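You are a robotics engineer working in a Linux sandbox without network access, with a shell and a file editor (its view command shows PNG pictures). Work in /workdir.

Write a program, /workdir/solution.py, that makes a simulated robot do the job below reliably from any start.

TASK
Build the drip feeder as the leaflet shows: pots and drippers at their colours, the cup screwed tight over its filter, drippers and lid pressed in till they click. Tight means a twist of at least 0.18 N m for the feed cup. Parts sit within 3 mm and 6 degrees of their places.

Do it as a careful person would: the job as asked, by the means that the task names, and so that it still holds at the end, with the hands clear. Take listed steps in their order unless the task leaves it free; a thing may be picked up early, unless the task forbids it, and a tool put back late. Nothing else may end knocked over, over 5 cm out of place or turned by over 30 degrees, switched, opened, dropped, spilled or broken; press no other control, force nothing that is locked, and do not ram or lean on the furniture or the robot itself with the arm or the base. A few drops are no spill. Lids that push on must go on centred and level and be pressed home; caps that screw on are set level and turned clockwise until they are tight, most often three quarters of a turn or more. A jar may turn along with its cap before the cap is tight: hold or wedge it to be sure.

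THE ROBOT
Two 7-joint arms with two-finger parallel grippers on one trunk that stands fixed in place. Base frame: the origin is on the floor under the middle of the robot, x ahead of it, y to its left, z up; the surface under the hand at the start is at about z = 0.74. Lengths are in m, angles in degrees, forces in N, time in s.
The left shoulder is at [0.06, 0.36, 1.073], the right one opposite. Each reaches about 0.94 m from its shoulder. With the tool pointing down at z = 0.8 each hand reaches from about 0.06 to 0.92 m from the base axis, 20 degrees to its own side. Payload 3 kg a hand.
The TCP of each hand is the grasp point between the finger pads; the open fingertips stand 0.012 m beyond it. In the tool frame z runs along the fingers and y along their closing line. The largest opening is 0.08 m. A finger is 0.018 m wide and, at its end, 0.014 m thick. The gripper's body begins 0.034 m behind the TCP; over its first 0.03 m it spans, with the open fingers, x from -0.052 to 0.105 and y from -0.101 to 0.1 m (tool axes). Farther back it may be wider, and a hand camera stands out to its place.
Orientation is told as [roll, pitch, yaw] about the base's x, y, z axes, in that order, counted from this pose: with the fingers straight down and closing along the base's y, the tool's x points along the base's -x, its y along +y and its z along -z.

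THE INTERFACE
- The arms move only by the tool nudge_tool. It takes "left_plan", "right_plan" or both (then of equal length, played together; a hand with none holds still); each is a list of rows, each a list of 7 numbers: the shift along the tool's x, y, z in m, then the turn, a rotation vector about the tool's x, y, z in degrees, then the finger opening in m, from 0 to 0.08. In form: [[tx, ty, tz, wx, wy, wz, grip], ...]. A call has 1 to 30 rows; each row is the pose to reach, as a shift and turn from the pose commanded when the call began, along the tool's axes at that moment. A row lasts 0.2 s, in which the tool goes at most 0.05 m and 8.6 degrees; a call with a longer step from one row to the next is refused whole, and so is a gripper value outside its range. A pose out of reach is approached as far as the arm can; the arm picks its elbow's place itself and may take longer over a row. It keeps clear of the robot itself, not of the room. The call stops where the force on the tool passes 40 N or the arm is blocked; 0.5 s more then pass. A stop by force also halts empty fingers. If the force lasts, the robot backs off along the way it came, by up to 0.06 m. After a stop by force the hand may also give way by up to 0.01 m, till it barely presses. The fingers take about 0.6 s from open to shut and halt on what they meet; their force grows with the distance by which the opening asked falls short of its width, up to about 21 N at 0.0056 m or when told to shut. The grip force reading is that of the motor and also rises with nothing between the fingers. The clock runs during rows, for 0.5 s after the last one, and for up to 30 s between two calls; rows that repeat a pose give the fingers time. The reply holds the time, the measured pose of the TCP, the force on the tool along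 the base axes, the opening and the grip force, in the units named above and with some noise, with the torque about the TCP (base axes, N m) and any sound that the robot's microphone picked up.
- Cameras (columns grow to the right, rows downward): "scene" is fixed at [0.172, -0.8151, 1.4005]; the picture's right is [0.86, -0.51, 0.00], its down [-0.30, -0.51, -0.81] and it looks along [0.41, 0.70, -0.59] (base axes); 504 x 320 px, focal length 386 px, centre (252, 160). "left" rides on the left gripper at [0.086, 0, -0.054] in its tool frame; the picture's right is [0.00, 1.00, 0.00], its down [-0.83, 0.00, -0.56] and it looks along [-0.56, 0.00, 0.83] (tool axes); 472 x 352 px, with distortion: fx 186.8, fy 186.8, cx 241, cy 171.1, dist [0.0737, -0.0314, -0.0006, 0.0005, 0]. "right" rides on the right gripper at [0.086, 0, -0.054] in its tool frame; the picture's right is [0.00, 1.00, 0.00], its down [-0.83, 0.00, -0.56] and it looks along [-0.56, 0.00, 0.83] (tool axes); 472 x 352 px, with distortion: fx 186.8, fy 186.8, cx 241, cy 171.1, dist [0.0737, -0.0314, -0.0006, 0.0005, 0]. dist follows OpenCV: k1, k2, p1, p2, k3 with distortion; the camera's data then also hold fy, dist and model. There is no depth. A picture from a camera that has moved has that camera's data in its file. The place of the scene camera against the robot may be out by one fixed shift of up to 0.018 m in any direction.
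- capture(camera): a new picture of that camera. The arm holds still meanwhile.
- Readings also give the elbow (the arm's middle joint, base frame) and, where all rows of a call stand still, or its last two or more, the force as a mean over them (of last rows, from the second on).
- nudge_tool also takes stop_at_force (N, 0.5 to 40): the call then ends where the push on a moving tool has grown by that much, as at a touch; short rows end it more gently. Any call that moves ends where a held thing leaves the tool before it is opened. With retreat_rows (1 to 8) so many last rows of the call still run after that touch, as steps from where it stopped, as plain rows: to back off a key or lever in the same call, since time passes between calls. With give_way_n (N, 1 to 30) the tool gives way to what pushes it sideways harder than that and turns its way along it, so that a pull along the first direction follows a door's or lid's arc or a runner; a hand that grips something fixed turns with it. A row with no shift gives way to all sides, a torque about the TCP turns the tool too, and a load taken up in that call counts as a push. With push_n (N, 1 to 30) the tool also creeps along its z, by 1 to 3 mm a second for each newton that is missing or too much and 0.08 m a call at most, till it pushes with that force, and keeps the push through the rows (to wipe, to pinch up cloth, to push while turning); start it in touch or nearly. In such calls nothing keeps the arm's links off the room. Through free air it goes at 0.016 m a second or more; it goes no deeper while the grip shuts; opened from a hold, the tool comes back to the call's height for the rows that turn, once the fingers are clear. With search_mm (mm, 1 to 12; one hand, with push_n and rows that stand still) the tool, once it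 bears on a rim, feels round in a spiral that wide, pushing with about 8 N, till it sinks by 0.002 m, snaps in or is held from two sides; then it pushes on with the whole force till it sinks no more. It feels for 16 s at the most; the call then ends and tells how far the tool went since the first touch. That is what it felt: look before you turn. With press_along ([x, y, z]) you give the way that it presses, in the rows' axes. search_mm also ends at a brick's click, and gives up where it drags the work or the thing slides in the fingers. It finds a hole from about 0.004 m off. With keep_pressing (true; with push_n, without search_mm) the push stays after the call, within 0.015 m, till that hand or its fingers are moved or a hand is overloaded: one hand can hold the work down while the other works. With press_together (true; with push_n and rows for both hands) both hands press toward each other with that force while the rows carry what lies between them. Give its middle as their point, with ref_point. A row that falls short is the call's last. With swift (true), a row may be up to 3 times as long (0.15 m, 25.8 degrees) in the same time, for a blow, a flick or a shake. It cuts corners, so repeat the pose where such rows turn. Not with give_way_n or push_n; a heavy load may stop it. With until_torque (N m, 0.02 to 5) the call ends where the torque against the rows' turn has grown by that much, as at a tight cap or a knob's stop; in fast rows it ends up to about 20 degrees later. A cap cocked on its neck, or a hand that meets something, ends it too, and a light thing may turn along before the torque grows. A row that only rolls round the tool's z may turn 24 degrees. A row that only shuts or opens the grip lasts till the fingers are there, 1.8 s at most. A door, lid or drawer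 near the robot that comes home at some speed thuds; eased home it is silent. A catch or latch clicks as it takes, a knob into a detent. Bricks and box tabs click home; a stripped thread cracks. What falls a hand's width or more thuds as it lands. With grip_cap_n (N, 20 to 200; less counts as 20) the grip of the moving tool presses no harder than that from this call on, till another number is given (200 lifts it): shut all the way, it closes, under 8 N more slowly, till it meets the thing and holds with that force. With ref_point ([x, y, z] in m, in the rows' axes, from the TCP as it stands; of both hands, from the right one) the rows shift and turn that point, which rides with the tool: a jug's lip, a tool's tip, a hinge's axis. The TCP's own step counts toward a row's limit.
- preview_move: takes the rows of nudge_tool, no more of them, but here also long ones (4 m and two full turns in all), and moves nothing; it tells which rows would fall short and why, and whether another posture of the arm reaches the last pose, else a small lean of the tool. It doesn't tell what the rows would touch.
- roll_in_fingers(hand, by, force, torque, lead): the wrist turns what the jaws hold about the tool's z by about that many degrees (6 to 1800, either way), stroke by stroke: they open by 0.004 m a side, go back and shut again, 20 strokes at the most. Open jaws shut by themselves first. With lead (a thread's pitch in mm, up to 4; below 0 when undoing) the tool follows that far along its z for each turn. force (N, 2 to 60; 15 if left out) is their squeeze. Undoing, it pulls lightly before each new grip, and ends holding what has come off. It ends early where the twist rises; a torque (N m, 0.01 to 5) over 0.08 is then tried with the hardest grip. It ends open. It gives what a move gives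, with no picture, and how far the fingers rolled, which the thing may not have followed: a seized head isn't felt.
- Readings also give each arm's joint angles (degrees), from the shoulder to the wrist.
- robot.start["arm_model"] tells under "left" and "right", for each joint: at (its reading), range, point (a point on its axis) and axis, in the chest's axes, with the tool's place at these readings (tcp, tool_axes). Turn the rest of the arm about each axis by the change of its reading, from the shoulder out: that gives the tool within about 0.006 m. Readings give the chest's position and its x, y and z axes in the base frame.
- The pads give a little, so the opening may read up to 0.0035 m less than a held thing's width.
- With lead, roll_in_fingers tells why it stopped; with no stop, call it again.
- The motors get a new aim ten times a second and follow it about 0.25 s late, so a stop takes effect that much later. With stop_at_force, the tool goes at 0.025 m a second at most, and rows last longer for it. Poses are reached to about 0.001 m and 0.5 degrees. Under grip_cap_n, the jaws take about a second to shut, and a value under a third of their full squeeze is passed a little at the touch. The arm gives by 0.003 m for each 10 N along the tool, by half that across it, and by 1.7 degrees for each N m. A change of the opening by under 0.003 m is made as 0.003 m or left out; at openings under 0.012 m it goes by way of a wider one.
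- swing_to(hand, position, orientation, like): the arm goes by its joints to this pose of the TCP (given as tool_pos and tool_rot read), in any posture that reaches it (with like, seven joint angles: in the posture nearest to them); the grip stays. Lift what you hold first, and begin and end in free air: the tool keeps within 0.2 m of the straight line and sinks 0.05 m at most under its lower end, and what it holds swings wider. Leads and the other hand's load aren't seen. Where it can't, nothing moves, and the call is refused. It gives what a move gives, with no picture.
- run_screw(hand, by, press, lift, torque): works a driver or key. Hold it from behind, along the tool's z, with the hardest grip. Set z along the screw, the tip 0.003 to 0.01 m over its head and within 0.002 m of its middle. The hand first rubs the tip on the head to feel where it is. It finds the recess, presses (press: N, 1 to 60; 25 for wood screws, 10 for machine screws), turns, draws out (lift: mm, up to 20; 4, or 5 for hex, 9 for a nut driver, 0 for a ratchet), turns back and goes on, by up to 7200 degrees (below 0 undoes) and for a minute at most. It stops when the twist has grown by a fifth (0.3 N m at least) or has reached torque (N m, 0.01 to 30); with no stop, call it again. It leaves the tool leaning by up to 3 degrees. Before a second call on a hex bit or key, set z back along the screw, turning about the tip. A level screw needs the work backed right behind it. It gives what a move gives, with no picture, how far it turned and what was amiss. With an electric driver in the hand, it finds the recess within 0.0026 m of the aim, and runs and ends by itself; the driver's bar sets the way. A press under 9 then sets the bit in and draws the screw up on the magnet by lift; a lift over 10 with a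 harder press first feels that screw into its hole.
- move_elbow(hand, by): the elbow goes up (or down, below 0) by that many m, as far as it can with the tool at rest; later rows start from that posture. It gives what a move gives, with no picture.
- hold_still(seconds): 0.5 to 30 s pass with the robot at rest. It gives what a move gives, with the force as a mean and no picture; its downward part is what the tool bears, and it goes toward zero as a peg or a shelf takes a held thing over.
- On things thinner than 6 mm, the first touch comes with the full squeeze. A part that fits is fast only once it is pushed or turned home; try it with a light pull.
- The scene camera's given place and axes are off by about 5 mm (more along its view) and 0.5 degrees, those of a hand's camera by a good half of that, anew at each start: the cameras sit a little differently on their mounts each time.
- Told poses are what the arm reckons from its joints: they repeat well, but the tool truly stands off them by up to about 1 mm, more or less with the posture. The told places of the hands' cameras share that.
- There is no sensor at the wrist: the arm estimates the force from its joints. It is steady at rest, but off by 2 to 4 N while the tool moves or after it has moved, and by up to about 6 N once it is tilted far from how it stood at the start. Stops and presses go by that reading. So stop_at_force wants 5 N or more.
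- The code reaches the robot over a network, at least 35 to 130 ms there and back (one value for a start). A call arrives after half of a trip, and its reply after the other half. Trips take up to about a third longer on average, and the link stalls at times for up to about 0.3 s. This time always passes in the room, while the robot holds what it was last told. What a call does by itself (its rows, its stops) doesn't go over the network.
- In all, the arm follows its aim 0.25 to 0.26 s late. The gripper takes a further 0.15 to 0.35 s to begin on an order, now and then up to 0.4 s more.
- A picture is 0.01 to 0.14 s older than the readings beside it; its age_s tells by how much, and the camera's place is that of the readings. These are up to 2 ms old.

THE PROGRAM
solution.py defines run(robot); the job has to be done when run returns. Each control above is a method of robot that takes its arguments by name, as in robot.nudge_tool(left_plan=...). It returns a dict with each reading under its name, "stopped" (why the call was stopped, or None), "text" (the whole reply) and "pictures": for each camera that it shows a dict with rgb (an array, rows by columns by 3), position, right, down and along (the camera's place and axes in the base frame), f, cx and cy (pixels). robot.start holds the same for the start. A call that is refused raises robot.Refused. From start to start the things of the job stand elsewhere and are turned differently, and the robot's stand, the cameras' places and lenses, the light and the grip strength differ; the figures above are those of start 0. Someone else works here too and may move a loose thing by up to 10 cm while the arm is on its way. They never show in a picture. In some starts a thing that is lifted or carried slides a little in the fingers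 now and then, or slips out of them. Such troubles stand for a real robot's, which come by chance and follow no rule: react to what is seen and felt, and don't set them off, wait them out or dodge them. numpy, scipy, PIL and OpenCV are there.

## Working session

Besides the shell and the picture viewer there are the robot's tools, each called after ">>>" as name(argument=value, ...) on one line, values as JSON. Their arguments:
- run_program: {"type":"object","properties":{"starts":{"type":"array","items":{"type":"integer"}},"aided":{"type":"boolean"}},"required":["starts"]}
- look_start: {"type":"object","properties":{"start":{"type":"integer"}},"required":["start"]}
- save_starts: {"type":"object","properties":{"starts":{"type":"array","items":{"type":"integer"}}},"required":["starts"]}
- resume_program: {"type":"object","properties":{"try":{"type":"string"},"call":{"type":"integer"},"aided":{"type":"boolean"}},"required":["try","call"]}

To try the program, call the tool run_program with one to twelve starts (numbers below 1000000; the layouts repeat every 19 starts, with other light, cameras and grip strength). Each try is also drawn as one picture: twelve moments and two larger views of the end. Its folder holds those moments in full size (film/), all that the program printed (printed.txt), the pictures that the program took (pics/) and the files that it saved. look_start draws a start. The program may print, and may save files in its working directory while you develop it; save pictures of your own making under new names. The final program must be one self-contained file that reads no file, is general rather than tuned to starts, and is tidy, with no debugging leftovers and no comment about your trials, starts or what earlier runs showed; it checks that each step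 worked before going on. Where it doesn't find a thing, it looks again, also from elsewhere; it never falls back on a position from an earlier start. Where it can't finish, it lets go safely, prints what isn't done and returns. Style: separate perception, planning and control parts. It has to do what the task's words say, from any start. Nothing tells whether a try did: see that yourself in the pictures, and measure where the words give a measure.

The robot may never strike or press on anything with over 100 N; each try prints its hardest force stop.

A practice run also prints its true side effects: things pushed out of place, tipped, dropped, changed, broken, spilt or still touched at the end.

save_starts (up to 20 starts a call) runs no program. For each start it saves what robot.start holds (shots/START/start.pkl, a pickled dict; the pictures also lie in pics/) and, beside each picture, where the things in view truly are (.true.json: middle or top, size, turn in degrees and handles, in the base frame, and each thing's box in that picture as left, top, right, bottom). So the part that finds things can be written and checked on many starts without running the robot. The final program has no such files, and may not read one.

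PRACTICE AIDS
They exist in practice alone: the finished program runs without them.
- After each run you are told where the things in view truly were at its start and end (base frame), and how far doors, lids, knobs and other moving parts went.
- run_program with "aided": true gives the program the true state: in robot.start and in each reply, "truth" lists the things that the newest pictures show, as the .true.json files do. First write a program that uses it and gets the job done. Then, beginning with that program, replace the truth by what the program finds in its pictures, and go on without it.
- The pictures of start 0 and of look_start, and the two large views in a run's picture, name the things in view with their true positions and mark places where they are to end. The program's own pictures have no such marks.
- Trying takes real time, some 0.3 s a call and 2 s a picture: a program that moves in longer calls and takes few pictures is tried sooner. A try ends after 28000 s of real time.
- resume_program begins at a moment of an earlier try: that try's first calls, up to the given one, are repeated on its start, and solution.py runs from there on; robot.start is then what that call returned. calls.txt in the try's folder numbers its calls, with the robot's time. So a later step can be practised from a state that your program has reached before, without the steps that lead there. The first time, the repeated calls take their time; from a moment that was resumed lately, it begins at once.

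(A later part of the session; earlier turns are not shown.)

```bash
cd /workdir; cat dev/parts/p4_search.py dev/parts/p4_world.py dev/parts/p5_arm.py
```

```text
LEVELS = TABLE_Z + np.cumsum([0.0, BOARD_THICKNESS, STAND_THICKNESS])
WORK_AREA = (0.25, 1.15), (-0.85, 0.85)


def level_under(point, things):
    """The height of the table, the board or the stand under a point."""
    slabs = [(thing.pose, thing.shape.solids[0]) for thing in things if thing.name in ("board", "stand")]
    return max([TABLE_Z] + [pose[2, 3] for pose, slab in slabs
                            if (np.abs(carry(inverse(pose @ slab.frame), point)[:2]) < slab.half[:2]).all()])


def resting(thing, point, level, tilt, bearing):
    """The pose with the middle over a point, the axis tilted toward a bearing and the lowest point on a level."""
    pose = shift(point[0], point[1]) @ turn(z=bearing) @ turn(y=tilt) @ shift(*-thing.shape.middle)
    return raised(pose, level - thing.at(pose).heights[0])


def level_grid(xs, ys, z):
    return np.stack([*np.meshgrid(xs, ys), np.full((len(ys), len(xs)), z)], axis=-1)


def peaks(image, grid, least, count):
    """The points of a grid at the highest local maxima of an image."""
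    found = (image >= cv2.dilate(image, np.ones((7, 7)))) & (image > least)
    return grid[found][np.argsort(-image[found])][:count]


def clear_sight(view, points, thing, others):
    """Whether each point is in the picture with nothing known in front of it, nor anything of the thing's look behind."""
    alike = {None, "print", thing.paint}
    clear, distances = view.frames(view.project(points)), np.linalg.norm(points - view.eye, axis=1)
    rays = (points - view.eye) / distances[:, None]
    for other in (*others, view.fingers):
        depth, first = other.shape.cast(other.pose, view.eye, rays)
        clear &= ~np.array([(other.paint if solid.paint in SHADES else solid.paint) in alike
                            for solid in other.shape.seen] + [False])[first]
        clear &= depth > distances - min(2 * thing.shape.reach, 0.08)
    return clear


def candidates(thing, views, others):
    """Places over the table where the views agree on a patch of the thing's paint, the likeliest first."""
    cell, size = 0.005, thing.shape.high - thing.shape.low
    grid = level_grid(*(np.arange(low, high, cell) for low, high in WORK_AREA), LEVELS[1] + min(size.min(), 0.05) / 2)
    votes, voters = np.zeros(grid.shape[:2], np.float32), 0.15
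    for view in views:
        pixels, steep = view.project(grid), -unit(grid - view.eye)[..., 2]
        weight = view.frames(pixels) * ramp(steep, 0.45, 0.9)
        painted = sample(view.paint(thing.paint), pixels) * weight
        some = painted > 0.05
        painted[some] *= clear_sight(view, grid[some], thing, others)
        votes, voters = votes + painted, voters + weight
    blur = np.sqrt(size[0] * size[1]) / 3 / cell
    votes = (votes / voters).astype(np.float32)
    patches = cv2.GaussianBlur(votes, (0, 0), blur) - 0.8 * cv2.GaussianBlur(votes, (0, 0), 2.5 * blur)
    return peaks(patches, grid, max(0.02, 0.2 * patches.max()), 6)


def best_views(thing, point, views, others, count=3):
    """The views that show the most around a point, from near and from above."""
    around = point + 0.6 * thing.shape.reach * level_grid(*[np.linspace(-1, 1, 5)] * 2, 0.0).reshape(-1, 3)
    worth = np.array([clear_sight(view, around, thing, others).mean() ** 2 * (view.eye - point)[2]
                      / np.linalg.norm(view.eye - point) ** 2 for view in views])
    return [views[k] for k in np.argsort(-worth)[:count] if worth[k] > 0.12 * worth.max()]


def guesses(thing, point, views, others):
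    """Poses near a point whose silhouettes match the paints in the views, with their scores, the best first."""
    shape, level = thing.shape, level_under(point, others)
    cell = shape.reach / (11 if thing.round else 30)
    half, slack = int(1.6 * shape.reach / cell), 9 if thing.round else 12
    steps = np.arange(-half - slack, half + slack + 1) * cell
    grid = level_grid(point[0] + steps, point[1] + steps, point[2])
    inner = grid[slack:-slack, slack:-slack]
    paints = np.array([thing.paint if solid.paint in SHADES else solid.paint for solid in shape.seen] + [None], object)
    sights = []
    for view in views:
        clear = clear_sight(view, grid.reshape(-1, 3), thing, others).reshape(grid.shape[:2])
        weight = (clear * unit(view.eye - point)[2]).astype(np.float32)
        maps = {paint: (sample(view.paint(paint), view.project(grid)) - 0.3) * weight
                for paint in set(paints) & set(PAINTS)}
        sights.append((view.eye, unit(inner.reshape(-1, 3) - view.eye), maps))

    tilts = {*thing.rests, 30, 55, 100} if thing.round and len(thing.rests) > 2 else thing.rests
    found = []
    for tilt in tilts:
        count = max(1, round(20 * np.sin(np.radians(tilt)))) if thing.round else 60
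        for bearing in np.arange(count) * 360 / count:
            pose, score = resting(thing, point, level, tilt, bearing), 0.0
            for eye, rays, maps in sights:
                first = shape.cast(pose, eye, rays)[1].reshape(inner.shape[:2])
                body = (first >= 0).astype(np.float32)
                rim = cv2.dilate(body, np.ones((5, 5))) - body
                for paint, painted in maps.items():
                    template = (paints == paint)[first] - 0.4 * rim * (paint == thing.paint)
                    score = score + cv2.matchTemplate(painted, template.astype(np.float32), cv2.TM_CCORR)
            row, column = np.unravel_index(score.argmax(), score.shape)
            moved = shift((column - slack) * cell, (row - slack) * cell) @ pose
            found.append((score.max() * (1.0 if tilt in thing.rests else 0.9), moved))
    return sorted(found, key=lambda guess: -guess[0])


def lying_still(thing):
    """The nearest pose in which a thing rests on a level, or None if it is far from any."""
    tilt = angle_between(thing.axis, UP)
    rest = min(thing.rests, key=lambda angle: abs(angle - tilt))
    level = LEVELS[np.abs(LEVELS - thing.heights[0]).argmin()]
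    if abs(rest - tilt) > 12 or abs(level - thing.heights[0]) > 0.006:
        return None
    pointer = thing.axis if rest % 180 else thing.pose[:3, 0] * np.cos(np.radians(rest))
    return resting(thing, thing.middle, level, rest, np.degrees(np.arctan2(pointer[1], pointer[0])))


def settle(thing, views, others, reaches=(6, 3, 2)):
    """Fits a loose thing, freely and as lying still; the free fit must be the clearly better one, and not afloat."""
    lean = 12.0 if thing.round else 2.0
    free = fit_pose(thing, views, others, [0.008, 0.008, 0.003, lean, lean, 12.0], reaches)
    skin = carry(free.pose, thing.shape.skin)
    afloat = abs(gaps(others, skin[None], np.zeros(len(skin)), 0.01).min()) > 0.004
    fits = [replace(free, doubt=0.25 if afloat else 0.1)]
    for start in lying_still(thing), lying_still(thing.at(free.pose)):
        if start is not None:
            fits.append(fit_pose(thing.at(start), views, others, [0.008, 0.008, 0.0005, 0.1, 0.1, 12.0], reaches))
    return max(fits, key=lambda fit: fit.share - fit.doubt)


def credible(thing, fit, views, others):
    """Whether a fit shows the thing itself: well borne out, not within another thing, nor on the paint of one."""
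    found = thing.at(fit.pose)
    skin = carry(found.pose, found.shape.skin)
    painted = np.vstack([carry(found.pose @ solid.frame, solid.skin(0.008))
                         for solid in found.shape.solids if solid.paint == thing.paint])
    solid = [other for other in others if other.name != "board"]       # the board's holders are hollow
    return (fit.expected > 1.5 * thing.shape.reach and fit.share > 0.5
            and gaps(solid, skin[None], np.zeros(len(skin)), 0.01).min() > -0.0065
            and max(clear_sight(view, painted, thing, others).mean() for view in views) > 0.5
            and all(np.linalg.norm(found.middle - decoy) > 0.02 for decoy in thing.decoys))


def search(thing, views, others):
    """The best fit of a thing anywhere in the views, or None."""
    fits = []
    for point in candidates(thing, views, others):
        chosen, tried = best_views(thing, point, views, others), []
        found = guesses(thing, point, chosen, others) if chosen else []
        for score, pose in found:
            pointer = pose[:3, 2] if thing.round else pose[:3, 0] + pose[:3, 2]
            if len(tried) < 5 and score > 0.6 * found[0][0] > 0 and all(angle_between(pointer, p) > 25 for p in tried):
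                tried.append(pointer)
                fit = settle(thing.at(pose), chosen, others, (8, 4, 2))
                if credible(thing, fit, chosen, others):
                    fits.append(fit)
        if any(fit.share > 0.8 for fit in fits):
            break
    return max(fits, key=lambda fit: fit.merit, default=None)


def find_stand(view):
    """The stand, known by its row of three labels, and the labels' colours along it; None if it is not seen."""
    grid = level_grid(*(np.arange(low, high, 0.003) for low, high in WORK_AREA), LEVELS[2])
    pixels, patches, found = view.project(grid), [], []
    wood = cv2.GaussianBlur(sample(view.paint("mahogany"), pixels), (0, 0), 10)
    for colour in COLOURS:
        painted = cv2.GaussianBlur(sample(view.paint(colour), pixels), (0, 0), 4)
        patches.append([(colour, point) for point in peaks(painted * wood, grid, 0.005, 6)])
    for row in itertools.chain(*(itertools.permutations(three) for three in itertools.product(*patches))):
        labels, (first, middle, last) = zip(*row)
        along = first - last
        if abs(np.linalg.norm(along) - 2 * SLOTS[0]) < 0.025 and np.linalg.norm((first + last) / 2 - middle) < 0.02:
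            pose = shift(*(first + middle + last) / 3) @ turn(z=np.degrees(np.arctan2(-along[0], along[1])))
            stand = Thing("stand", stand_shape(labels), "mahogany", pose @ shift(x=-LABEL_X))
            fit = fit_pose(stand, [view], (), [0.01, 0.01, 0.005, 0.5, 0.5, 4.0], (8, 5, 3, 2))
            found.append((fit.share, stand.at(fit.pose), labels))
    best = max(found, key=lambda entry: entry[0], default=[0.0])
    return best[1:] if best[0] > 0.45 else None


def find_leaflet(views, board):
    """The leaflet stands behind the board: it is where print fills its face and ends at its edges."""
    across, up = (a.ravel() for a in np.meshgrid(np.arange(-0.255, 0.26, 0.01), np.arange(-0.0375, 0.2, 0.015)))
    face = carry(turn(y=20), np.c_[0 * up, across, up])
    signs = np.where((np.abs(across) < 0.21) & (up > 0), 1.0, -1.0)
    places = level_grid(np.arange(0.13, 0.35, 0.005), np.arange(-0.55, 0.55, 0.008), -BOARD_THICKNESS)
    scores = np.zeros(places.shape[:2])
    for view in views:
        printed = (view.paint("print") - 0.35) * view.unhindered()
        scores += [sample(printed, view.project(carry(board.pose, row[:, None] + face))) @ signs for row in places]
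    return Thing("leaflet", leaflet_shape(), "print", board.pose @ shift(*places.reshape(-1, 3)[scores.argmax()]))


def balance_colours(views, board):
    """Sets a camera's colour balance from the bare ends of the board."""
    ends = level_grid(np.linspace(-0.14, 0.14, 15), np.outer((1, -1), np.linspace(0.19, 0.35, 9)).ravel(), 0.0)
    colours = []
    for view in views:
        points = carry(board.pose, ends.reshape(-1, 3))
        colours += list(sample(view.rgb, view.project(points)[None])[0][clear_sight(view, points, board, ())])
    if len(colours) > 30:
        views[0].camera.balance = BOARD_RGB / np.median(colours, axis=0)


BASE_SPREADS = 0.003, 0.003, 0.0005, 0.3, 0.3, 0.5      # how far what a part is fitted to may seem to have moved


def fit_held(part, view, held):
    """The pose of a part in the tool frame: as it was grasped, unless the picture shows that it has slid."""
    there = part.at(view.tool @ held)
    kept = fit_pose(there, [view], (), [0.0008, 0.0002, 0.0005, 0.4, 0.4, 0.4], (4, 2, 2), view.tool, 0.5)
    slid = fit_pose(there, [view], (), [0.006, 0.001, 0.006, 3.0, 12.0, 3.0], (16, 10, 6, 3, 2), view.tool, 0.5)
    return inverse(view.tool) @ (slid if slid.share > max(kept.share + 0.12, 0.45) else kept).pose


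def misplacement(part, pose):
    """How far, and by what angle, a part at a pose is off its seat."""
    home = part.at(part.home)
    angle = angle_between(pose[:3, 2], home.axis) if part.round else np.linalg.norm(rotation_vector(inverse(home.pose) @ pose))
    return np.linalg.norm(part.at(pose).middle - home.middle), angle


class Scene:
    """What is known of the things on the table."""

    def __init__(self, stand, labels):
        self.stand, self.leaflet = stand, Thing("leaflet", leaflet_shape())
        self.board = Thing("board", board_shape(), "tan", stand.pose @ shift(BOARD_X, 0.0, -STAND_THICKNESS))
        self.pots = [pot_part(colour, stand, slot) for colour, slot in zip(labels, SLOTS)]
        self.rail = rail_part(stand)
        self.drippers = [dripper_part(colour, self.rail, slot) for colour, slot in zip(labels, SLOTS)]
        self.filter, self.cup = filter_part(self.rail), cup_part(self.rail)
        self.lid = lid_part(self.cup)
        self.parts = [*self.pots, self.rail, *self.drippers, self.filter, self.cup, self.lid]     # in the leaflet's order

    def known(self, *without):
        return [thing for thing in (self.stand, self.board, self.leaflet, *self.parts)
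                if thing.pose is not None and thing not in without]

    def loose_near(self, point, distance, *without):
        near = [thing for thing in self.known(*without) if thing in self.parts and not thing.fitted
                and np.linalg.norm(thing.middle - point) < distance + thing.shape.reach]
        return sorted(near, key=lambda thing: np.linalg.norm(thing.middle - point))

    def in_the_way(self, part):
        """The loose things that lie in or just over a part's seat."""
        points = np.vstack([carry(raised(part.home, height), part.shape.skin) for height in (0.0, 0.015, 0.03)])
        return [other for other in self.loose_near(part.at(part.home).middle, part.shape.reach + 0.03, part)
                if other.shape.distance(carry(inverse(other.pose), points)).min() < 0.002]

    def put(self, thing, pose):
        """Sets the pose of a thing and of all that is fitted to it."""
        thing.pose = pose
        for part in self.parts:
            if part.fitted and part.base is thing:
                self.put(part, part.home)

    def remeasure(self, thing, views, spreads, hidden_by=()):
        """Fits a thing that should be where it was; gives whether the views bear that out."""
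        fit = fit_pose(thing, views, [*self.known(thing), *hidden_by], spreads, (14, 9, 5, 3, 2), bare=0.5)
        seen = fit.share > 0.38 and fit.seen > 0.02
        if seen:
            self.put(thing, fit.pose)
        return seen

    def gone(self, part, view):
        """Whether a view shows the place of a loose part well, but not the part."""
        fit = fit_pose(part, [view], self.known(part), [0.004, 0.004, 0.001, 2.0, 2.0, 4.0], (9, 5, 2), bare=0.4)
        return fit.expected > 3 * part.shape.reach and fit.share < 0.3

    def seated(self, part, views):
        """Whether the views show a part in its seat; how deep it sits there is felt rather than seen."""
        fit = fit_pose(part.at(part.home), views, self.known(part), [0.001, 0.001, 0.0002, 0.5, 0.5, 0.3], (5, 3, 2))
        return fit.share > 0.4 and misplacement(part, fit.pose)[0] < 0.003

    def search(self, parts, views):
        """Looks for parts in views, the largest first."""
        for part in sorted(parts, key=lambda part: -part.shape.reach):
            fit = search(part, views, self.known(part))
            part.pose = None if fit is None else fit.pose


# ======================================================================================
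# Planning
# ======================================================================================

FINGERS_DOWN = turn(y=180)
WRIST = 0.21        # how far the wrist lies behind the TCP
CEILING = 1.13      # the highest place of a tool, for a shelf hangs over the table
HOVER = 0.085       # how far above its work a hand arrives and leaves
CARRYING_SPEED = 0.09   # in m/s, on average
CLUTTER_Z = 0.81    # about how high the things on the table stand
STROKE = 0.04       # the last part of that way, which is straight down


def tool_pose(position, orientation):
    pose = shift(*position)
    pose[:3, :3] = Rotation.from_euler("xyz", orientation, degrees=True).as_matrix()
    return pose @ FINGERS_DOWN


class Arm:
    """Kinematics of one arm; postures are rows of seven joint angles in radians."""

    def __init__(self, start, hand):
        model, chest = start["arm_model"][hand], np.array(start["chest axes"]).T
        self.side = 1 if hand == "left" else -1
        self.zero = np.radians(model["at"])
        self.low, self.high = np.radians(model["range"]).T
        self.high[0] = min(self.high[0], np.radians(70.0))      # farther inward the arm meets the trunk
        self.shunned = []                                       # postures to which no way was found
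        self.points = np.array(model["point"]) @ chest.T + start["chest position"]
        self.axes = unit(np.array(model["axis"]) @ chest.T)
        self.tool = shift(*(chest @ model["tcp"] + start["chest position"]))
        self.tool[:3, :3] = Rotation.from_matrix(chest @ np.array(model["tool_axes"]).T).as_matrix()
        self.skews = np.array([np.cross(np.eye(3), axis) for axis in self.axes])

    def forward(self, postures):
        """Tool poses, joint points and joint axes."""
        moved, points, axes = np.tile(np.eye(4), (len(postures), 1, 1)), [], []
        for joint, skew in enumerate(self.skews):
            rotation = moved[:, :3, :3]
            points.append(rotation @ self.points[joint] + moved[:, :3, 3])
            axes.append(rotation @ self.axes[joint])
            angle = (postures[:, joint] - self.zero[joint])[:, None, None]
            moved[:, :3, :3] = rotation @ (np.eye(3) + np.sin(angle) * skew + (1 - np.cos(angle)) * skew @ skew)
            moved[:, :3, 3] = points[-1] - moved[:, :3, :3] @ self.points[joint]
        return moved @ self.tool, np.stack(points, axis=1), np.stack(axes, axis=1)

    def plain_postures(self, poses):
        """Elbow-up postures that roughly face the poses."""
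        wrist = poses[:, :3, 3] - WRIST * poses[:, :3, 2] - self.points[0]
        bearing = np.arctan2(wrist[:, 1], wrist[:, 0])
        yaw = np.arctan2(-poses[:, 0, 1], poses[:, 1, 1])
        middle = (self.low[6] + self.high[6]) / 2
        postures = np.tile(np.radians([0.0, 10.0, 0.0, 115.0, 0.0, 60.0, 0.0]), (len(poses), 1))
        postures[:, 0] = -self.side * bearing
        postures[:, 6] = (self.side * (yaw - bearing) - middle + np.pi) % (2 * np.pi) + middle - np.pi
        return postures

    def solve(self, poses, near=None):
        """Postures for a stack of tool poses, and their strain, which is infinite out of reach."""
        postures = self.plain_postures(poses) if near is None else np.array(np.broadcast_to(near, (len(poses), 7)))
        middle, half = (self.low + self.high) / 2, (self.high - self.low) / 2
        for step in range(24):
            tools, points, axes = self.forward(postures)
            twist = Rotation.from_matrix(poses[:, :3, :3] @ tools[:, :3, :3].transpose(0, 2, 1)).as_rotvec()
            miss = np.c_[poses[:, :3, 3] - tools[:, :3, 3], 0.3 * twist]
            columns = np.concatenate([np.cross(axes, tools[:, None, :3, 3] - points), 0.3 * axes], axis=2)
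            jacobian = columns.transpose(0, 2, 1)
            ease = np.zeros_like(postures)
            if near is None and step < 18:
                ease = -0.5 * ((postures - middle) / half) ** 7 - postures * [0, 0, 0.15, 0, 0.1, 0, 0]
            pull = np.linalg.solve(jacobian @ columns + 1e-4 * np.eye(6), miss[..., None] - jacobian @ ease[..., None])
            change = ease + (columns @ pull)[..., 0]
            change *= 0.4 / np.maximum(np.abs(change).max(axis=1, keepdims=True), 0.4)
            postures = np.clip(postures + change, self.low, self.high)
        margins = np.degrees(np.minimum(postures - self.low, self.high - postures))
        margins[:, 3] = np.minimum(margins[:, 3], 2 * (np.degrees(postures[:, 3]) - 32.0))
        strain = (np.maximum(1 - margins / 45.0, 0.0) ** 2).sum(axis=1) * 3 + 0.15 * (postures[:, [2, 4]] ** 2).sum(axis=1)
        for posture in self.shunned:
            strain += 8.0 * (np.abs(postures - posture)[:, :5].max(axis=1) < 0.2)
        return postures, np.where((np.linalg.norm(miss, axis=1) < 0.001) & (margins.min(axis=1) > 6.0), strain, np.inf)

    def rest(self):
        """The tool pose and posture in which the arm is out of the way."""
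        tool = tool_pose((0.35, 0.52 * self.side, 1.08), (0, 0, 0))
        return tool, self.solve(tool[None])[0][0]

    def lifted(self, postures, height, farthest):
        """Postures with the tool at least so high and at most so far ahead; else with the whole arm tipped back."""
        tools = self.forward(postures)[0]
        goals = tools.copy()
        goals[:, 2, 3], goals[:, 0, 3] = np.maximum(tools[:, 2, 3], height), np.minimum(tools[:, 0, 3], farthest)
        solved, strain = self.solve(self.drawn_in(goals), postures)
        tipped = postures - np.outer((goals - tools)[:, 2, 3] / 0.5, np.eye(7)[1])
        needed = np.linalg.norm((goals - tools)[:, :3, 3], axis=1) > 0.01
        return np.where(np.isfinite(strain)[:, None], solved, tipped)[needed]

    def forearm_gaps(self, postures, things):
        points = self.forward(postures)[1]
        shares = np.array([0.0, 0.2, 0.4, 0.7])[None, :, None]
        centres = points[:, 4, None] * (1 - shares) + points[:, 3, None] * shares
        return gaps(things, centres, np.full(4, 0.075), 0.05).min(axis=1)

    def drawn_in(self, poses):
        """Tool poses moved toward the shoulder as far as they lie beyond easy reach."""
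        outward = poses[:, :3, 3] - WRIST * poses[:, :3, 2] - self.points[0]
        moved = poses.copy()
        moved[:, :2, 3] -= unit(outward[:, :2]) * np.maximum(np.linalg.norm(outward, axis=1, keepdims=True) - 0.785, 0.0)
        return moved

    def reach_down(self, poses, things):
        """Poses and postures that hover over tool poses, and the strain of going down from there."""
        hovers = self.drawn_in(raised(poses, HOVER))
        postures, strain = self.solve(hovers)
        live = np.flatnonzero(np.isfinite(strain))
        for height in (STROKE, 0.0) if len(live) else ():
            lower, more = self.solve(raised(poses[live], height), postures[live])
            smooth = (np.abs(lower - postures[live]).max(axis=1) < 0.6) & (self.forearm_gaps(lower, things) > 0.015)
            strain[live] += np.where(smooth, more, np.inf)
        return hovers, postures, strain / 3


def gaps(things, points, radii, within):
    """For each row of balls its least gap to the table and to each solid near by, at most `within`."""
    found = [np.minimum((points[..., 2] - radii).min(axis=1) - TABLE_Z, within)]
    count, points = points.shape[1], points.reshape(-1, 3)
    radii = np.tile(radii, len(found[0]))
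    lows, highs = (np.ascontiguousarray(points.T + sign * (radii + within)) for sign in (-1, 1))
    for thing in things if len(points) else ():
        skin = carry(thing.pose, thing.shape.corners)
        near = np.flatnonzero(lows[2] < skin[:, 2].max())
        for axis in 0, 1:
            near = near[(lows[axis, near] < skin[:, axis].max()) & (highs[axis, near] > skin[:, axis].min())]
        local = carry(inverse(thing.pose), points[near])
        for solid, back in zip(thing.shape.solids if len(near) else (), thing.shape.backs):
            found.append(np.full(len(found[0]), within))
            np.minimum.at(found[-1], near // count, solid.distance(carry(back, local)) - radii[near])
    return np.stack(found, axis=1)


def crowding(things, tools, body, least, enough):
    """A cost for each tool pose that grows as the balls of a body come near things; infinite under the least gap."""
    costs = []
    for some in np.array_split(tools, 1 + len(tools) * len(body) // 60000):
        room = gaps(things, carry(some, body[:, :3]), body[:, 3], enough)
        costs.append(np.where(room.min(axis=1) < least, np.inf, ((1 - room / enough) ** 2).sum(axis=1)))
    return np.concatenate(costs)
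```

```bash
cd /workdir; cat dev/parts/p6_plan.py dev/parts/p7_control.py
```

```text
SPINS = np.array([turn(z=angle) for angle in range(0, 360, 15)])
PAD_OFFSETS = (0.0, 0.002), (0.0, 0.006), (0.0, 0.008), (0.0035, 0.006), (-0.0035, 0.006)   # of a site, in tool x and z


@dataclass
class Grasps:
    """Ways to hold a part. Each has a row of tool poses, in the part's frame, that its roundness makes alike."""
    frames: np.ndarray
    widths: np.ndarray
    costs: np.ndarray
    fitting: np.ndarray     # whether the part can be put into its seat when held so

    def __getitem__(self, chosen):
        return Grasps(self.frames[chosen], self.widths[chosen], self.costs[chosen], self.fitting[chosen])


def all_grasps(part):
    spins = SPINS if part.round else SPINS[:1]
    rows = [(spins @ site.frame @ turn(y=lean) @ FINGERS_DOWN @ shift(-x, 0.0, -z), site.width,
             site.cost + (z / 0.008) ** 3 + 100 * abs(x), abs(lean) <= site.steepest)
            for site in part.sites for lean in site.leans for x, z in PAD_OFFSETS]
    return Grasps(*map(np.array, zip(*rows)))


def single_grasp(part, held, width):
    """The grasp in which a part has a given pose in the tool frame."""
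    frames = (SPINS if part.round else SPINS[:1]) @ inverse(held)
    return Grasps(frames[None], np.array([width]), np.zeros(1), np.ones(1, bool))


def from_above(part, height, width):
    """The grasp with the tool straight over a round part, at a height above its foot."""
    return single_grasp(part, inverse(shift(z=height) @ FINGERS_DOWN), width)


def turns_between(poses, pose):
    """The angle from each of a stack of poses to one pose."""
    return np.degrees(np.arccos(np.clip(((poses[..., :3, :3] * pose[:3, :3]).sum(axis=(-1, -2)) - 1) / 2, -1, 1)))


@dataclass
class Stance:
    """How a hand stands at its work."""
    hand: str
    cost: float
    tool: np.ndarray
    opening: float
    rise: float             # how far above its pose the part is let go
    hover: np.ndarray
    posture: np.ndarray     # of the arm as it hovers


class Station:
    """A part at one pose, with the cost for each hand to take or leave it there in each grasp.

    A grasp that has been chosen already is given slack: it may have that much less room, and is known to suit the part.
    """

    def __init__(self, arms, part, grasps, things, drop=0.0, slack=0.0):
        self.part, self.hands, self.tools, self.slack = part, list(arms), part.pose @ grasps.frames, slack
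        self.openings, self.rises = np.zeros((2, *self.tools.shape[:2]))
        upward = self.tools[..., 2, :3].clip(-1, 1)
        lean, roll = np.degrees(np.arccos(-upward[..., 2])), np.degrees(np.arcsin(np.abs(upward[..., 1])))
        costs = np.where((lean < 85) & (roll < 40), (lean / 35) ** 2 + (roll / 25) ** 2, np.inf)
        for tool in part.failures:
            costs += 6 * (turns_between(self.tools, tool) < 14) * (np.abs(self.tools - tool)[..., :3, 3].max(-1) < 0.008)
        costs += self.fit_fingers(np.isfinite(costs), grasps.widths, things, drop)
        self.tools[..., 2, 3] += self.rises
        for height in 0.0, STROKE / 2, STROKE:
            live = np.isfinite(costs)
            crowded = crowding(things + self.own(0.0), raised(self.tools[live], height), PALM_BALLS, 0.003 - slack, 0.02)
            costs[live] += crowded if height == 0 else np.where(np.isfinite(crowded), 0.0, np.inf)

        live, shape = np.isfinite(costs), (len(arms), *costs.shape)
        self.costs, self.hovers, self.postures = np.full(shape, np.inf), np.zeros((*shape, 4, 4)), np.zeros((*shape, 7))
        for number, arm in enumerate(arms.values() if live.any() else ()):
            self.hovers[number, live], self.postures[number, live], strain = arm.reach_down(self.tools[live], things)
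            self.costs[number, live] = costs[live] + strain

    def own(self, rise):
        return [] if self.slack else [self.part.at(raised(self.part.pose, rise))]

    def fit_fingers(self, live, widths, things, drop):
        """Chooses how far the fingers open and how far above its pose the part is let go; gives the cost."""
        best, least = np.full(live.shape, np.inf), 0.001 - self.slack
        for width, margin, rise in itertools.product(set(widths), (0.007, 0.003), np.arange(0.0, drop + 0.001, 0.004)):
            chosen, opening = live & (widths == width)[:, None], min(width + 2 * margin, 0.08)
            fingers, costs = finger_balls(opening), np.full(live.shape, np.inf)
            costs[chosen] = crowding(things, raised(self.tools[chosen], rise),
                                     np.vstack([fingers, finger_balls(width - 0.002)]), least, 0.008)
            costs += 80 * rise + 200 * (0.007 - margin)
            for height in 0.0, 0.012, 0.026, STROKE:
                better = costs < best
                clear = crowding(things + self.own(rise), raised(self.tools[better], rise + height), fingers, least, 0.002)
                costs[better] += np.where(np.isfinite(clear), 0.0, np.inf)
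            better = costs < best
            best[better], self.openings[better], self.rises[better] = costs[better], opening, rise
        return best

    def stance(self, number=0, grasp=0, near=None):
        """The best stance of a hand in a grasp; with `near`, one that the tool reaches from there with little turn."""
        costs = self.costs[number, grasp]
        if near is not None:
            turns = turns_between(self.tools[grasp], near)
            costs = np.where(turns < 35, costs + turns / 10, np.inf)
        best = grasp, costs.argmin()
        return Stance(self.hands[number], costs.min(), self.tools[best], self.openings[best], self.rises[best],
                      self.hovers[number][best], self.postures[number][best])


def grasp_cost(arms, part, things):
    """The cost of the easiest grasp of a part."""
    grasps = all_grasps(part)
    return (Station(arms, part, grasps, things).costs.min(axis=(0, 2)) + grasps.costs).min()


@dataclass
class Transfer:
    """A part is taken in a grasp and set down at a goal, which is its seat if the transfer is final."""
    cost: float
    pick: Stance = None
    grasp: Grasps = None
    goal: np.ndarray = None
    final: bool = False


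def best_transfer(grasps, start, end, final):
    usable = grasps.fitting | (not final)
    costs = start.costs.min(axis=2) + end.costs.min(axis=2) + np.where(usable, grasps.costs, np.inf)
    number, grasp = np.unravel_index(costs.argmin(), costs.shape)
    return Transfer(costs[number, grasp], start.stance(number, grasp), grasps[[grasp]], end.part.pose, final)


def free_spots(part, board, things, count):
    """Roomy places on the table in front of the board, near a part."""
    points = carry(board.pose, level_grid([-0.22, -0.28], np.arange(-0.3, 0.31, 0.05), 0.0).reshape(-1, 3))
    room = np.min([np.linalg.norm((points - thing.middle)[:, :2], axis=1) - thing.shape.reach
                   for thing in things if isinstance(thing, Part)] + [np.full(len(points), 0.13)], axis=0)
    worth = np.where(room > min(part.shape.reach, 0.06) + 0.02, room, -np.inf)
    worth, spots = worth - 0.15 * np.linalg.norm(points - part.middle, axis=1) + 0.2 * points[:, 0], []
    while len(spots) < count and np.isfinite(worth.max()):
        spots.append(points[worth.argmax()])
        worth[np.linalg.norm(points - spots[-1], axis=1) < 0.14] = -np.inf
    return spots


def stopovers(part, board, things):
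    """Pairs of a pose in which a part may be let go on the table and the pose in which it then lies."""
    for spot, bearing in itertools.product(free_spots(part, board, things, 2), range(0, 360, 45)):
        if part.stands and (bearing == 0 or not part.round):
            yield (resting(part, spot, TABLE_Z, 0, bearing),) * 2
        if part.round:
            rest = resting(part, spot, TABLE_Z, part.rests[1], bearing)
            yield rest, rest
            if angle_between(part.axis, UP) > part.rests[1] + 60:
                yield resting(part, spot, TABLE_Z, part.rests[1] + 30, bearing), rest


def plain_releases(part, held, board, things):
    """Poses on the table for a held part with the tool straight down, however the part then leans."""
    for spot, yaw in itertools.product(free_spots(part, board, things, 3), (0, 60, -60)):
        tool = shift(*spot) @ turn(z=yaw) @ FINGERS_DOWN
        yield raised(tool @ held, TABLE_Z - min(part.at(tool @ held).heights[0], spot[2] - FINGERTIP - 0.002))


def plan_transfer(arms, part, board, things, aside=False):
    """The next transfer of a part: to its seat, or to a stopover if that is much easier or it is to go aside."""
    grasps = all_grasps(part)
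    start, best = Station(arms, part, grasps, things), Transfer(np.inf)
    if not np.isfinite(start.costs).any():
        return best
    if not aside:
        seat = Station(arms, part.at(part.home), grasps, things, part.drop)
        best = best_transfer(grasps, start, seat, True)
    for release, rest in stopovers(part, board, things) if best.cost > 7 else ():
        stop = Station(arms, part.at(release), grasps, things)
        first = best_transfer(grasps, start, stop, False)
        if first.cost < best.cost and not aside:
            stop = stop if rest is release else Station(arms, part.at(rest), grasps, things)
            first.cost += min(best_transfer(grasps, stop, seat, True).cost, 60 + angle_between(rest[:3, 2], UP))
        best = min(best, first, key=lambda transfer: transfer.cost)
    return best


@dataclass
class Sweep:
    """A level stroke of the shut fingers, from a stance along a way."""
    stance: Stance
    way: np.ndarray


SWEEP_ATTITUDES = np.array([turn(z=side) @ turn(y=lean) @ turn(z=yaw - side) @ FINGERS_DOWN
                            for lean, side in [(0, 0), *itertools.product((18, 35), range(0, 360, 60))]
                            for yaw in range(0, 360, 30)])


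def sweeps_along(arms, part, ahead, length, things):
    """For each hand, its best stroke that pushes a part so far ahead, on a line through or near its middle."""
    fingers, across, way = finger_balls(0.0), np.cross(UP, ahead), (length + 0.008) * ahead
    body, skin = np.vstack([fingers, PALM_BALLS]), carry(part.pose, part.shape.skin) - part.middle
    tips, starts, costs = carry(SWEEP_ATTITUDES, fingers[fingers[:, 2] > -0.01, :3]), [], []
    for aside in 0.0, 0.005, -0.005, 0.01, -0.01:
        behind = (skin[np.abs(skin @ across - aside) < 0.018] @ ahead).min() - (tips @ ahead).max(axis=1) - 0.004
        starts.append(shift(*(part.middle + aside * across)) @ SWEEP_ATTITUDES)
        starts[-1][:, :3, 3] += np.outer(behind, ahead)
        starts[-1][:, 2, 3] = part.heights[0] + 0.004 - tips[..., 2].min(axis=1)
        costs.append(200 * abs(aside) + 6 * (1 + SWEEP_ATTITUDES[:, 2, 2]))
    tools, costs = np.vstack(starts), np.concatenate(costs)
    stops = [(share * way, things) for share in np.linspace(0, 1, 7)] + [(way + STROKE * UP, things)]
    for offset, near in stops + [(height * UP, [*things, part]) for height in (0.001, STROKE / 2, STROKE)]:
        live = np.isfinite(costs)
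        costs[live] += crowding(near, shift(*offset) @ tools[live], body, 0.001, 0.008) / 2
    chosen = np.argsort(costs)[:min(60, np.isfinite(costs).sum())]
    for hand, arm in arms.items() if len(chosen) else ():
        hovers, postures, strain = arm.reach_down(tools[chosen], things)
        total = costs[chosen] + strain + arm.solve(shift(*way) @ tools[chosen], postures)[1]
        best = total.argmin()
        if np.isfinite(total[best]):
            yield Sweep(Stance(hand, total[best], tools[chosen][best], 0.0, 0.0, hovers[best], postures[best]), way)


def plan_sweep(arms, part, things):
    """The stroke that best pushes a hemmed-in part to where it can be grasped; None if there is none."""
    skin, found = carry(raised(part.pose, 0.002), part.shape.skin), [(np.inf, None)]
    for bearing, length in itertools.product(range(0, 360, 15), (0.035, 0.07)):
        ahead = turn(z=bearing)[:3, 0]
        passing = skin + np.outer(spaced(0.0, length, 0.007)[1:], ahead)[:, None]
        scrape = max(0.0, -gaps(things, passing, np.zeros(len(skin)), 0.01).min())
        sweeps = list(sweeps_along(arms, part, ahead, length, things)) if scrape < 0.005 else []
        if sweeps:
            after = 600 * scrape - 15 * length + grasp_cost(arms, part.at(shift(*length * ahead) @ part.pose), things)
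            found += [(sweep.stance.cost + after, sweep) for sweep in sweeps]
    return min(found, key=lambda entry: entry[0])[1]


def plan_route(arm, start, goal, body, things, laden):
    """Postures that lead from one posture to another with a body kept clear: straight, or else higher and nearer.

    An empty hand also keeps well above the table; a laden one stays low, so that nothing can fall far.
    """
    routes = []
    for height, farthest in [(0.0, 1.0), *itertools.product((0.92, 0.97, 1.02, 1.07, 1.11), (1.0, 0.62, 0.5))]:
        corners = np.array([start, *arm.lifted(np.array([start, goal]), height, farthest), goal])
        postures = np.vstack([np.linspace(a, b, 6 + int(12 * np.abs(b - a).max())) for a, b in itertools.pairwise(corners)])
        tools = arm.forward(postures)[0]
        centres, way = carry(tools, body[:, :3]), tools[:, :3, 3]
        room = np.min([gaps(things, centres, body[:, 3], 0.04).min(axis=1), arm.forearm_gaps(postures, things),
                       CEILING + 0.07 - way[:, 2]], axis=0)
        headroom = (centres[..., 2] - body[:, 3]).min(axis=1) - CLUTTER_Z
        # Near its ends a route needs little more room than they have themselves.
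        away, cost = np.linalg.norm(way[:, None] - way[[0, -1]], axis=2), 0.05 * (len(corners) - 2)
        for weight, had in (100, room), (0 if laden else 15, headroom):
            wanted = (had[[0, -1]] - 0.2 * np.abs(had[[0, -1]]) + 0.3 * away).min(axis=1)
            cost += weight * np.maximum(np.minimum(wanted, 0.04) - had, 0.0).max()
        if room.min() >= min(0.005, room[[0, -1]].min() - 0.002):
            routes.append((cost + np.linalg.norm(np.diff(way, axis=0), axis=1).sum(), corners))
        if cost == 0:
            break
    if not routes:
        raise NoWay("no clear way was found for the arm")
    legs = itertools.pairwise(min(routes, key=lambda route: route[0])[1])
    return np.vstack([np.linspace(a, b, 2 + int(np.abs(b - a)[:6].max() / 0.9))[1:] for a, b in legs])


def plan_glides(arm, start, goal):
    """Runs of tool poses from one posture to another, each eased in and out and short enough for one call."""
    tools = arm.forward(np.linspace(start, goal, 31))[0]
    steps = inverse(tools[:-1]) @ tools[1:]
    rows = 30 * max(np.linalg.norm(steps[:, :3, 3], axis=1).max() / (0.2 * CARRYING_SPEED),
                    turns_between(steps, np.eye(4)).max() / 4.7, 0.1)
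    runs = int(np.ceil(rows / 30))
    for run in range(runs):
        yield arm.forward(start + np.outer((run + eased(int(np.ceil(rows / runs)))) / runs, goal - start))[0]


def plan_viewpoint(arm, camera, target, yaw, slant, distance, things):
    """A tool pose and posture from which a hand's camera looks down at a target, past its fingers; None if there is none."""
    offsets = np.array(list(itertools.product((0, 15, -15, 30, -30, 50, -50), (0, 8, 16, 24, 32), (0.0, 0.05))))
    tools = []
    for more_yaw, more_slant, farther in offsets:
        tool = turn(z=yaw + more_yaw) @ turn(y=22 - slant - more_slant) @ FINGERS_DOWN
        aim = carry(tool @ camera.mount @ turn(x=12), (0.0, 0.0, distance + farther))
        tools.append(shift(*(target - aim)) @ tool)
    tools = np.array(tools)
    postures, costs = arm.solve(tools)
    costs += np.abs(offsets) @ (1 / 30, 1 / 10, 20) + np.where(tools[:, 2, 3] < CEILING, 0.0, np.inf)
    costs += crowding(things, tools, np.vstack([finger_balls(0.08), PALM_BALLS]), 0.03, 0.04)
    return (tools[costs.argmin()], postures[costs.argmin()]) if np.isfinite(costs.min()) else None


# ======================================================================================
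# Control
# ======================================================================================

def other_hand(hand):
    return HANDS[1 - HANDS.index(hand)]


class Hands:
    """Moves the arms and keeps the newest readings."""

    def __init__(self, robot):
        self.robot, self.readings, self.clicks = robot, dict(robot.start), 0
        self.asked = {hand: min(self.width(hand), 0.08) for hand in HANDS}

    def tool(self, hand):
        return tool_pose(self.readings[hand + "_tool_pos"], self.readings[hand + "_tool_rot"])

    def posture(self, hand):
        return np.radians(self.readings[hand + "_joint angles"])

    def width(self, hand):
        return self.readings[hand + "_grip_width"]

    def call(self, name, **arguments):
        try:
            reply = getattr(self.robot, name)(**arguments)
        except self.robot.Refused as refusal:
            raise NoWay(f"{name} was refused: {refusal}") from None
        self.readings.update(reply)
        self.clicks += any(line.startswith("heard") and ("snap" in line or "click" in line)
                           for line in reply["text"].splitlines())
        if "left the tool" in (reply.get("stopped") or ""):
            raise Slipped("it slipped out of the fingers")
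        return reply

    def nudge(self, hand, steps, **options):
        rows = [[*map(float, step), float(self.asked[hand])] for step in steps]
        return self.call("nudge_tool", **{hand + "_plan": rows}, **options)["stopped"]

    def slide(self, hand, goal, speed, **options):
        """Goes straight to a pose, easing in and out, and settles there; gives why it was stopped, if it was."""
        step = inverse(self.tool(hand)) @ goal
        step = np.r_[step[:3, 3], rotation_vector(step)]
        length = max(np.linalg.norm(step[:3]) / (0.2 * speed), np.linalg.norm(step[3:]) / 4.0)
        shares = eased(int(np.clip(np.ceil(length), 1, 28)))
        return self.nudge(hand, np.outer([*shares, 1, 1], step), **options)

    def move(self, hand, goal, speed=0.08, within=0.002):
        """Slides to a pose through free air."""
        for _ in range(3):
            stopped = self.slide(hand, goal, speed)
            miss = np.linalg.norm(self.tool(hand)[:3, 3] - goal[:3, 3])
            if stopped or miss < within:
                break
        if stopped or miss > 0.005:
            raise Trouble(f"the {hand} hand ended {1000 * miss:.0f} mm short ({stopped})")

    def lower(self, hand, goal, speed=0.014, force=7.0):
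        """Slides down to a pose, or to a touch that resists a firmer push too; gives how far above the tool stayed."""
        for pace, push in (speed, force), (0.005, force + 5.0):
            stopped = self.slide(hand, goal, pace, stop_at_force=push)
            short = self.tool(hand)[2, 3] - goal[2, 3]
            if not stopped or short < 0.003:
                break
        return short

    def downward(self, hand):
        return self.tool(hand)[:3, :3].T @ -UP

    def press(self, hand, depth, force):
        """Bears slowly down, through the arm's give, with at most about that force, and eases off again."""
        start, down = self.tool(hand)[2, 3], np.r_[self.downward(hand), 0.0, 0.0, 0.0]
        if not self.nudge(hand, np.outer([*np.linspace(0.0, depth, 17)[1:], depth, depth], down), stop_at_force=force):
            given = depth - (start - self.tool(hand)[2, 3])
            self.nudge(hand, np.outer([0.5, 1.0, 1.0], -0.9 * given * down))

    def feel_in(self, hand):
        """From a touch on a rim, feels round for the opening."""
        self.nudge(hand, np.zeros((3, 6)), push_n=9.0, search_mm=3.5, press_along=self.downward(hand).tolist())

    def probe(self, hand, goal, height):
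        """Comes down from a height at places round a goal, without any turn, until nothing stops the tool there."""
        for x, y in (0.002, 0.0), (-0.002, 0.0), (0.0, 0.002), (0.0, -0.002), (0.004, 0.0), (-0.004, 0.0):
            self.move(hand, raised(self.tool(hand), height - (self.tool(hand) - goal)[2, 3]), 0.03)
            self.move(hand, shift(x, y, height) @ goal, 0.03, 0.0005)
            if self.lower(hand, shift(x, y) @ goal) < 0.0035:
                return

    def glide(self, hand, tools):
        """Follows a run of tool poses, one to a row."""
        steps = inverse(self.tool(hand)) @ tools
        stopped = self.nudge(hand, [np.r_[step[:3, 3], rotation_vector(step)] for step in steps])
        if stopped:
            raise Trouble(f"the {hand} arm was stopped on its way ({stopped})")

    def swing(self, hand, goal, posture):
        orientation = Rotation.from_matrix((goal @ FINGERS_DOWN)[:3, :3]).as_euler("xyz", degrees=True)
        stopped = self.call("swing_to", hand=hand, position=goal[:3, 3].tolist(), orientation=orientation.tolist(),
                            like=np.degrees(posture).tolist())["stopped"]
        if stopped:
            raise Trouble(f"the {hand} arm was stopped on its way ({stopped})")

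    def grip(self, hand, opening):
        if abs(opening - self.asked[hand]) > 0.001:
            self.asked[hand] = opening
            self.nudge(hand, np.zeros((1, 6)))
        return self.width(hand)

    def roll(self, hand, angle, torque):
        """Screws what lies between the jaws; gives how far they rolled and whether the torque was reached."""
        reply = self.call("roll_in_fingers", hand=hand, by=angle, force=20.0, torque=torque,
                          lead=float(np.sign(angle) * THREAD_PITCH_MM))
        self.asked[hand] = min(self.width(hand), 0.08)
        return reply["fingers rolled"], "rose to the torque" in reply["text"]

    def picture(self, hand):
        return self.robot.capture(camera=hand)["pictures"][hand]


class Pilot:
    """Takes the hands, and what they hold, from place to place among known things."""

    def __init__(self, robot):
        self.hands = Hands(robot)
        self.arms = {hand: Arm(robot.start, hand) for hand in HANDS}
        self.cameras = {hand: Camera(robot.start["pictures"][hand], self.hands.tool(hand)) for hand in HANDS}
        self.hand, self.parked = "right", set()     # the hand at work, and those that are out of the way
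        self.work = None                            # the tool pose that the hand has come down toward

    def travel(self, hand, goal, posture, things, load=np.zeros((0, 3))):
        """Swings to a pose, with the other arm out of the way; the load is given as points in the tool frame."""
        self.rise()
        self.park(other_hand(hand), things)
        self.hand = hand
        self.parked.discard(hand)
        try:
            self.follow(hand, goal, posture, things, load)
        except NoWay:
            self.arms[hand].shunned.append(posture)
            self.follow(hand, *self.arms[hand].rest(), things, load)
            self.follow(hand, goal, posture, things, load)

    def follow(self, hand, goal, posture, things, load=np.zeros((0, 3))):
        arm = self.arms[hand]
        body = np.vstack([finger_balls(self.hands.width(hand)), PALM_BALLS, np.c_[load, np.zeros(len(load))]])
        route = plan_route(arm, self.hands.posture(hand), posture, body, things, len(load) > 0)
        for tool, joints in zip([*arm.forward(route)[0][:-1], goal], route):
            if not len(load) or not self.carry_gently(hand, joints):
                self.hands.swing(hand, tool, joints)
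        self.hands.nudge(hand, np.zeros((1, 6)))

    def carry_gently(self, hand, posture):
        """Goes toward a posture more slowly than a swing does; gives whether the arm has come near it."""
        for tools in plan_glides(self.arms[hand], self.hands.posture(hand), posture):
            self.hands.glide(hand, tools)
            miss = inverse(self.hands.tool(hand)) @ tools[-1]
            if np.linalg.norm(miss[:3, 3]) > 0.01 or np.linalg.norm(rotation_vector(miss)) > 4:
                return False
        return np.abs(self.hands.posture(hand) - posture).max() < 0.45

    def park(self, hand, things):
        if hand not in self.parked:
            self.follow(hand, *self.arms[hand].rest(), things)
            self.parked.add(hand)

    def poise(self, work, height, within=0.002):
        """Comes down from hovering to a height over a tool pose."""
        self.work = work
        self.hands.move(self.hand, raised(work, height), within=within)

    def rise(self):
        """Goes straight up from the work, if the hand is down at it, and back to hovering."""
        if self.work is not None:
            tool = self.hands.tool(self.hand)
            foot = raised(tool, (self.work - tool)[2, 3])
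            if (tool - foot)[2, 3] < STROKE - 0.002:
                self.hands.move(self.hand, raised(foot, STROKE), 0.05)
            self.hands.move(self.hand, self.arms[self.hand].drawn_in(raised(foot, HOVER)[None])[0])
            self.work = None

    def view(self, hand):
        return View(self.cameras[hand], self.hands.picture(hand), round(self.hands.width(hand), 4))

    def look(self, hand, target, yaw, slant, distance, things):
        """A list with one view of a target, or with none if the arm finds no way to it."""
        viewpoint = plan_viewpoint(self.arms[hand], self.cameras[hand], np.array(target), yaw, slant, distance, things)
        if viewpoint is None:
            return []
        with suppress(Trouble):
            self.travel(hand, *viewpoint, things)
            self.hands.grip(hand, 0.08)
            return [self.view(hand)]
        return []
```

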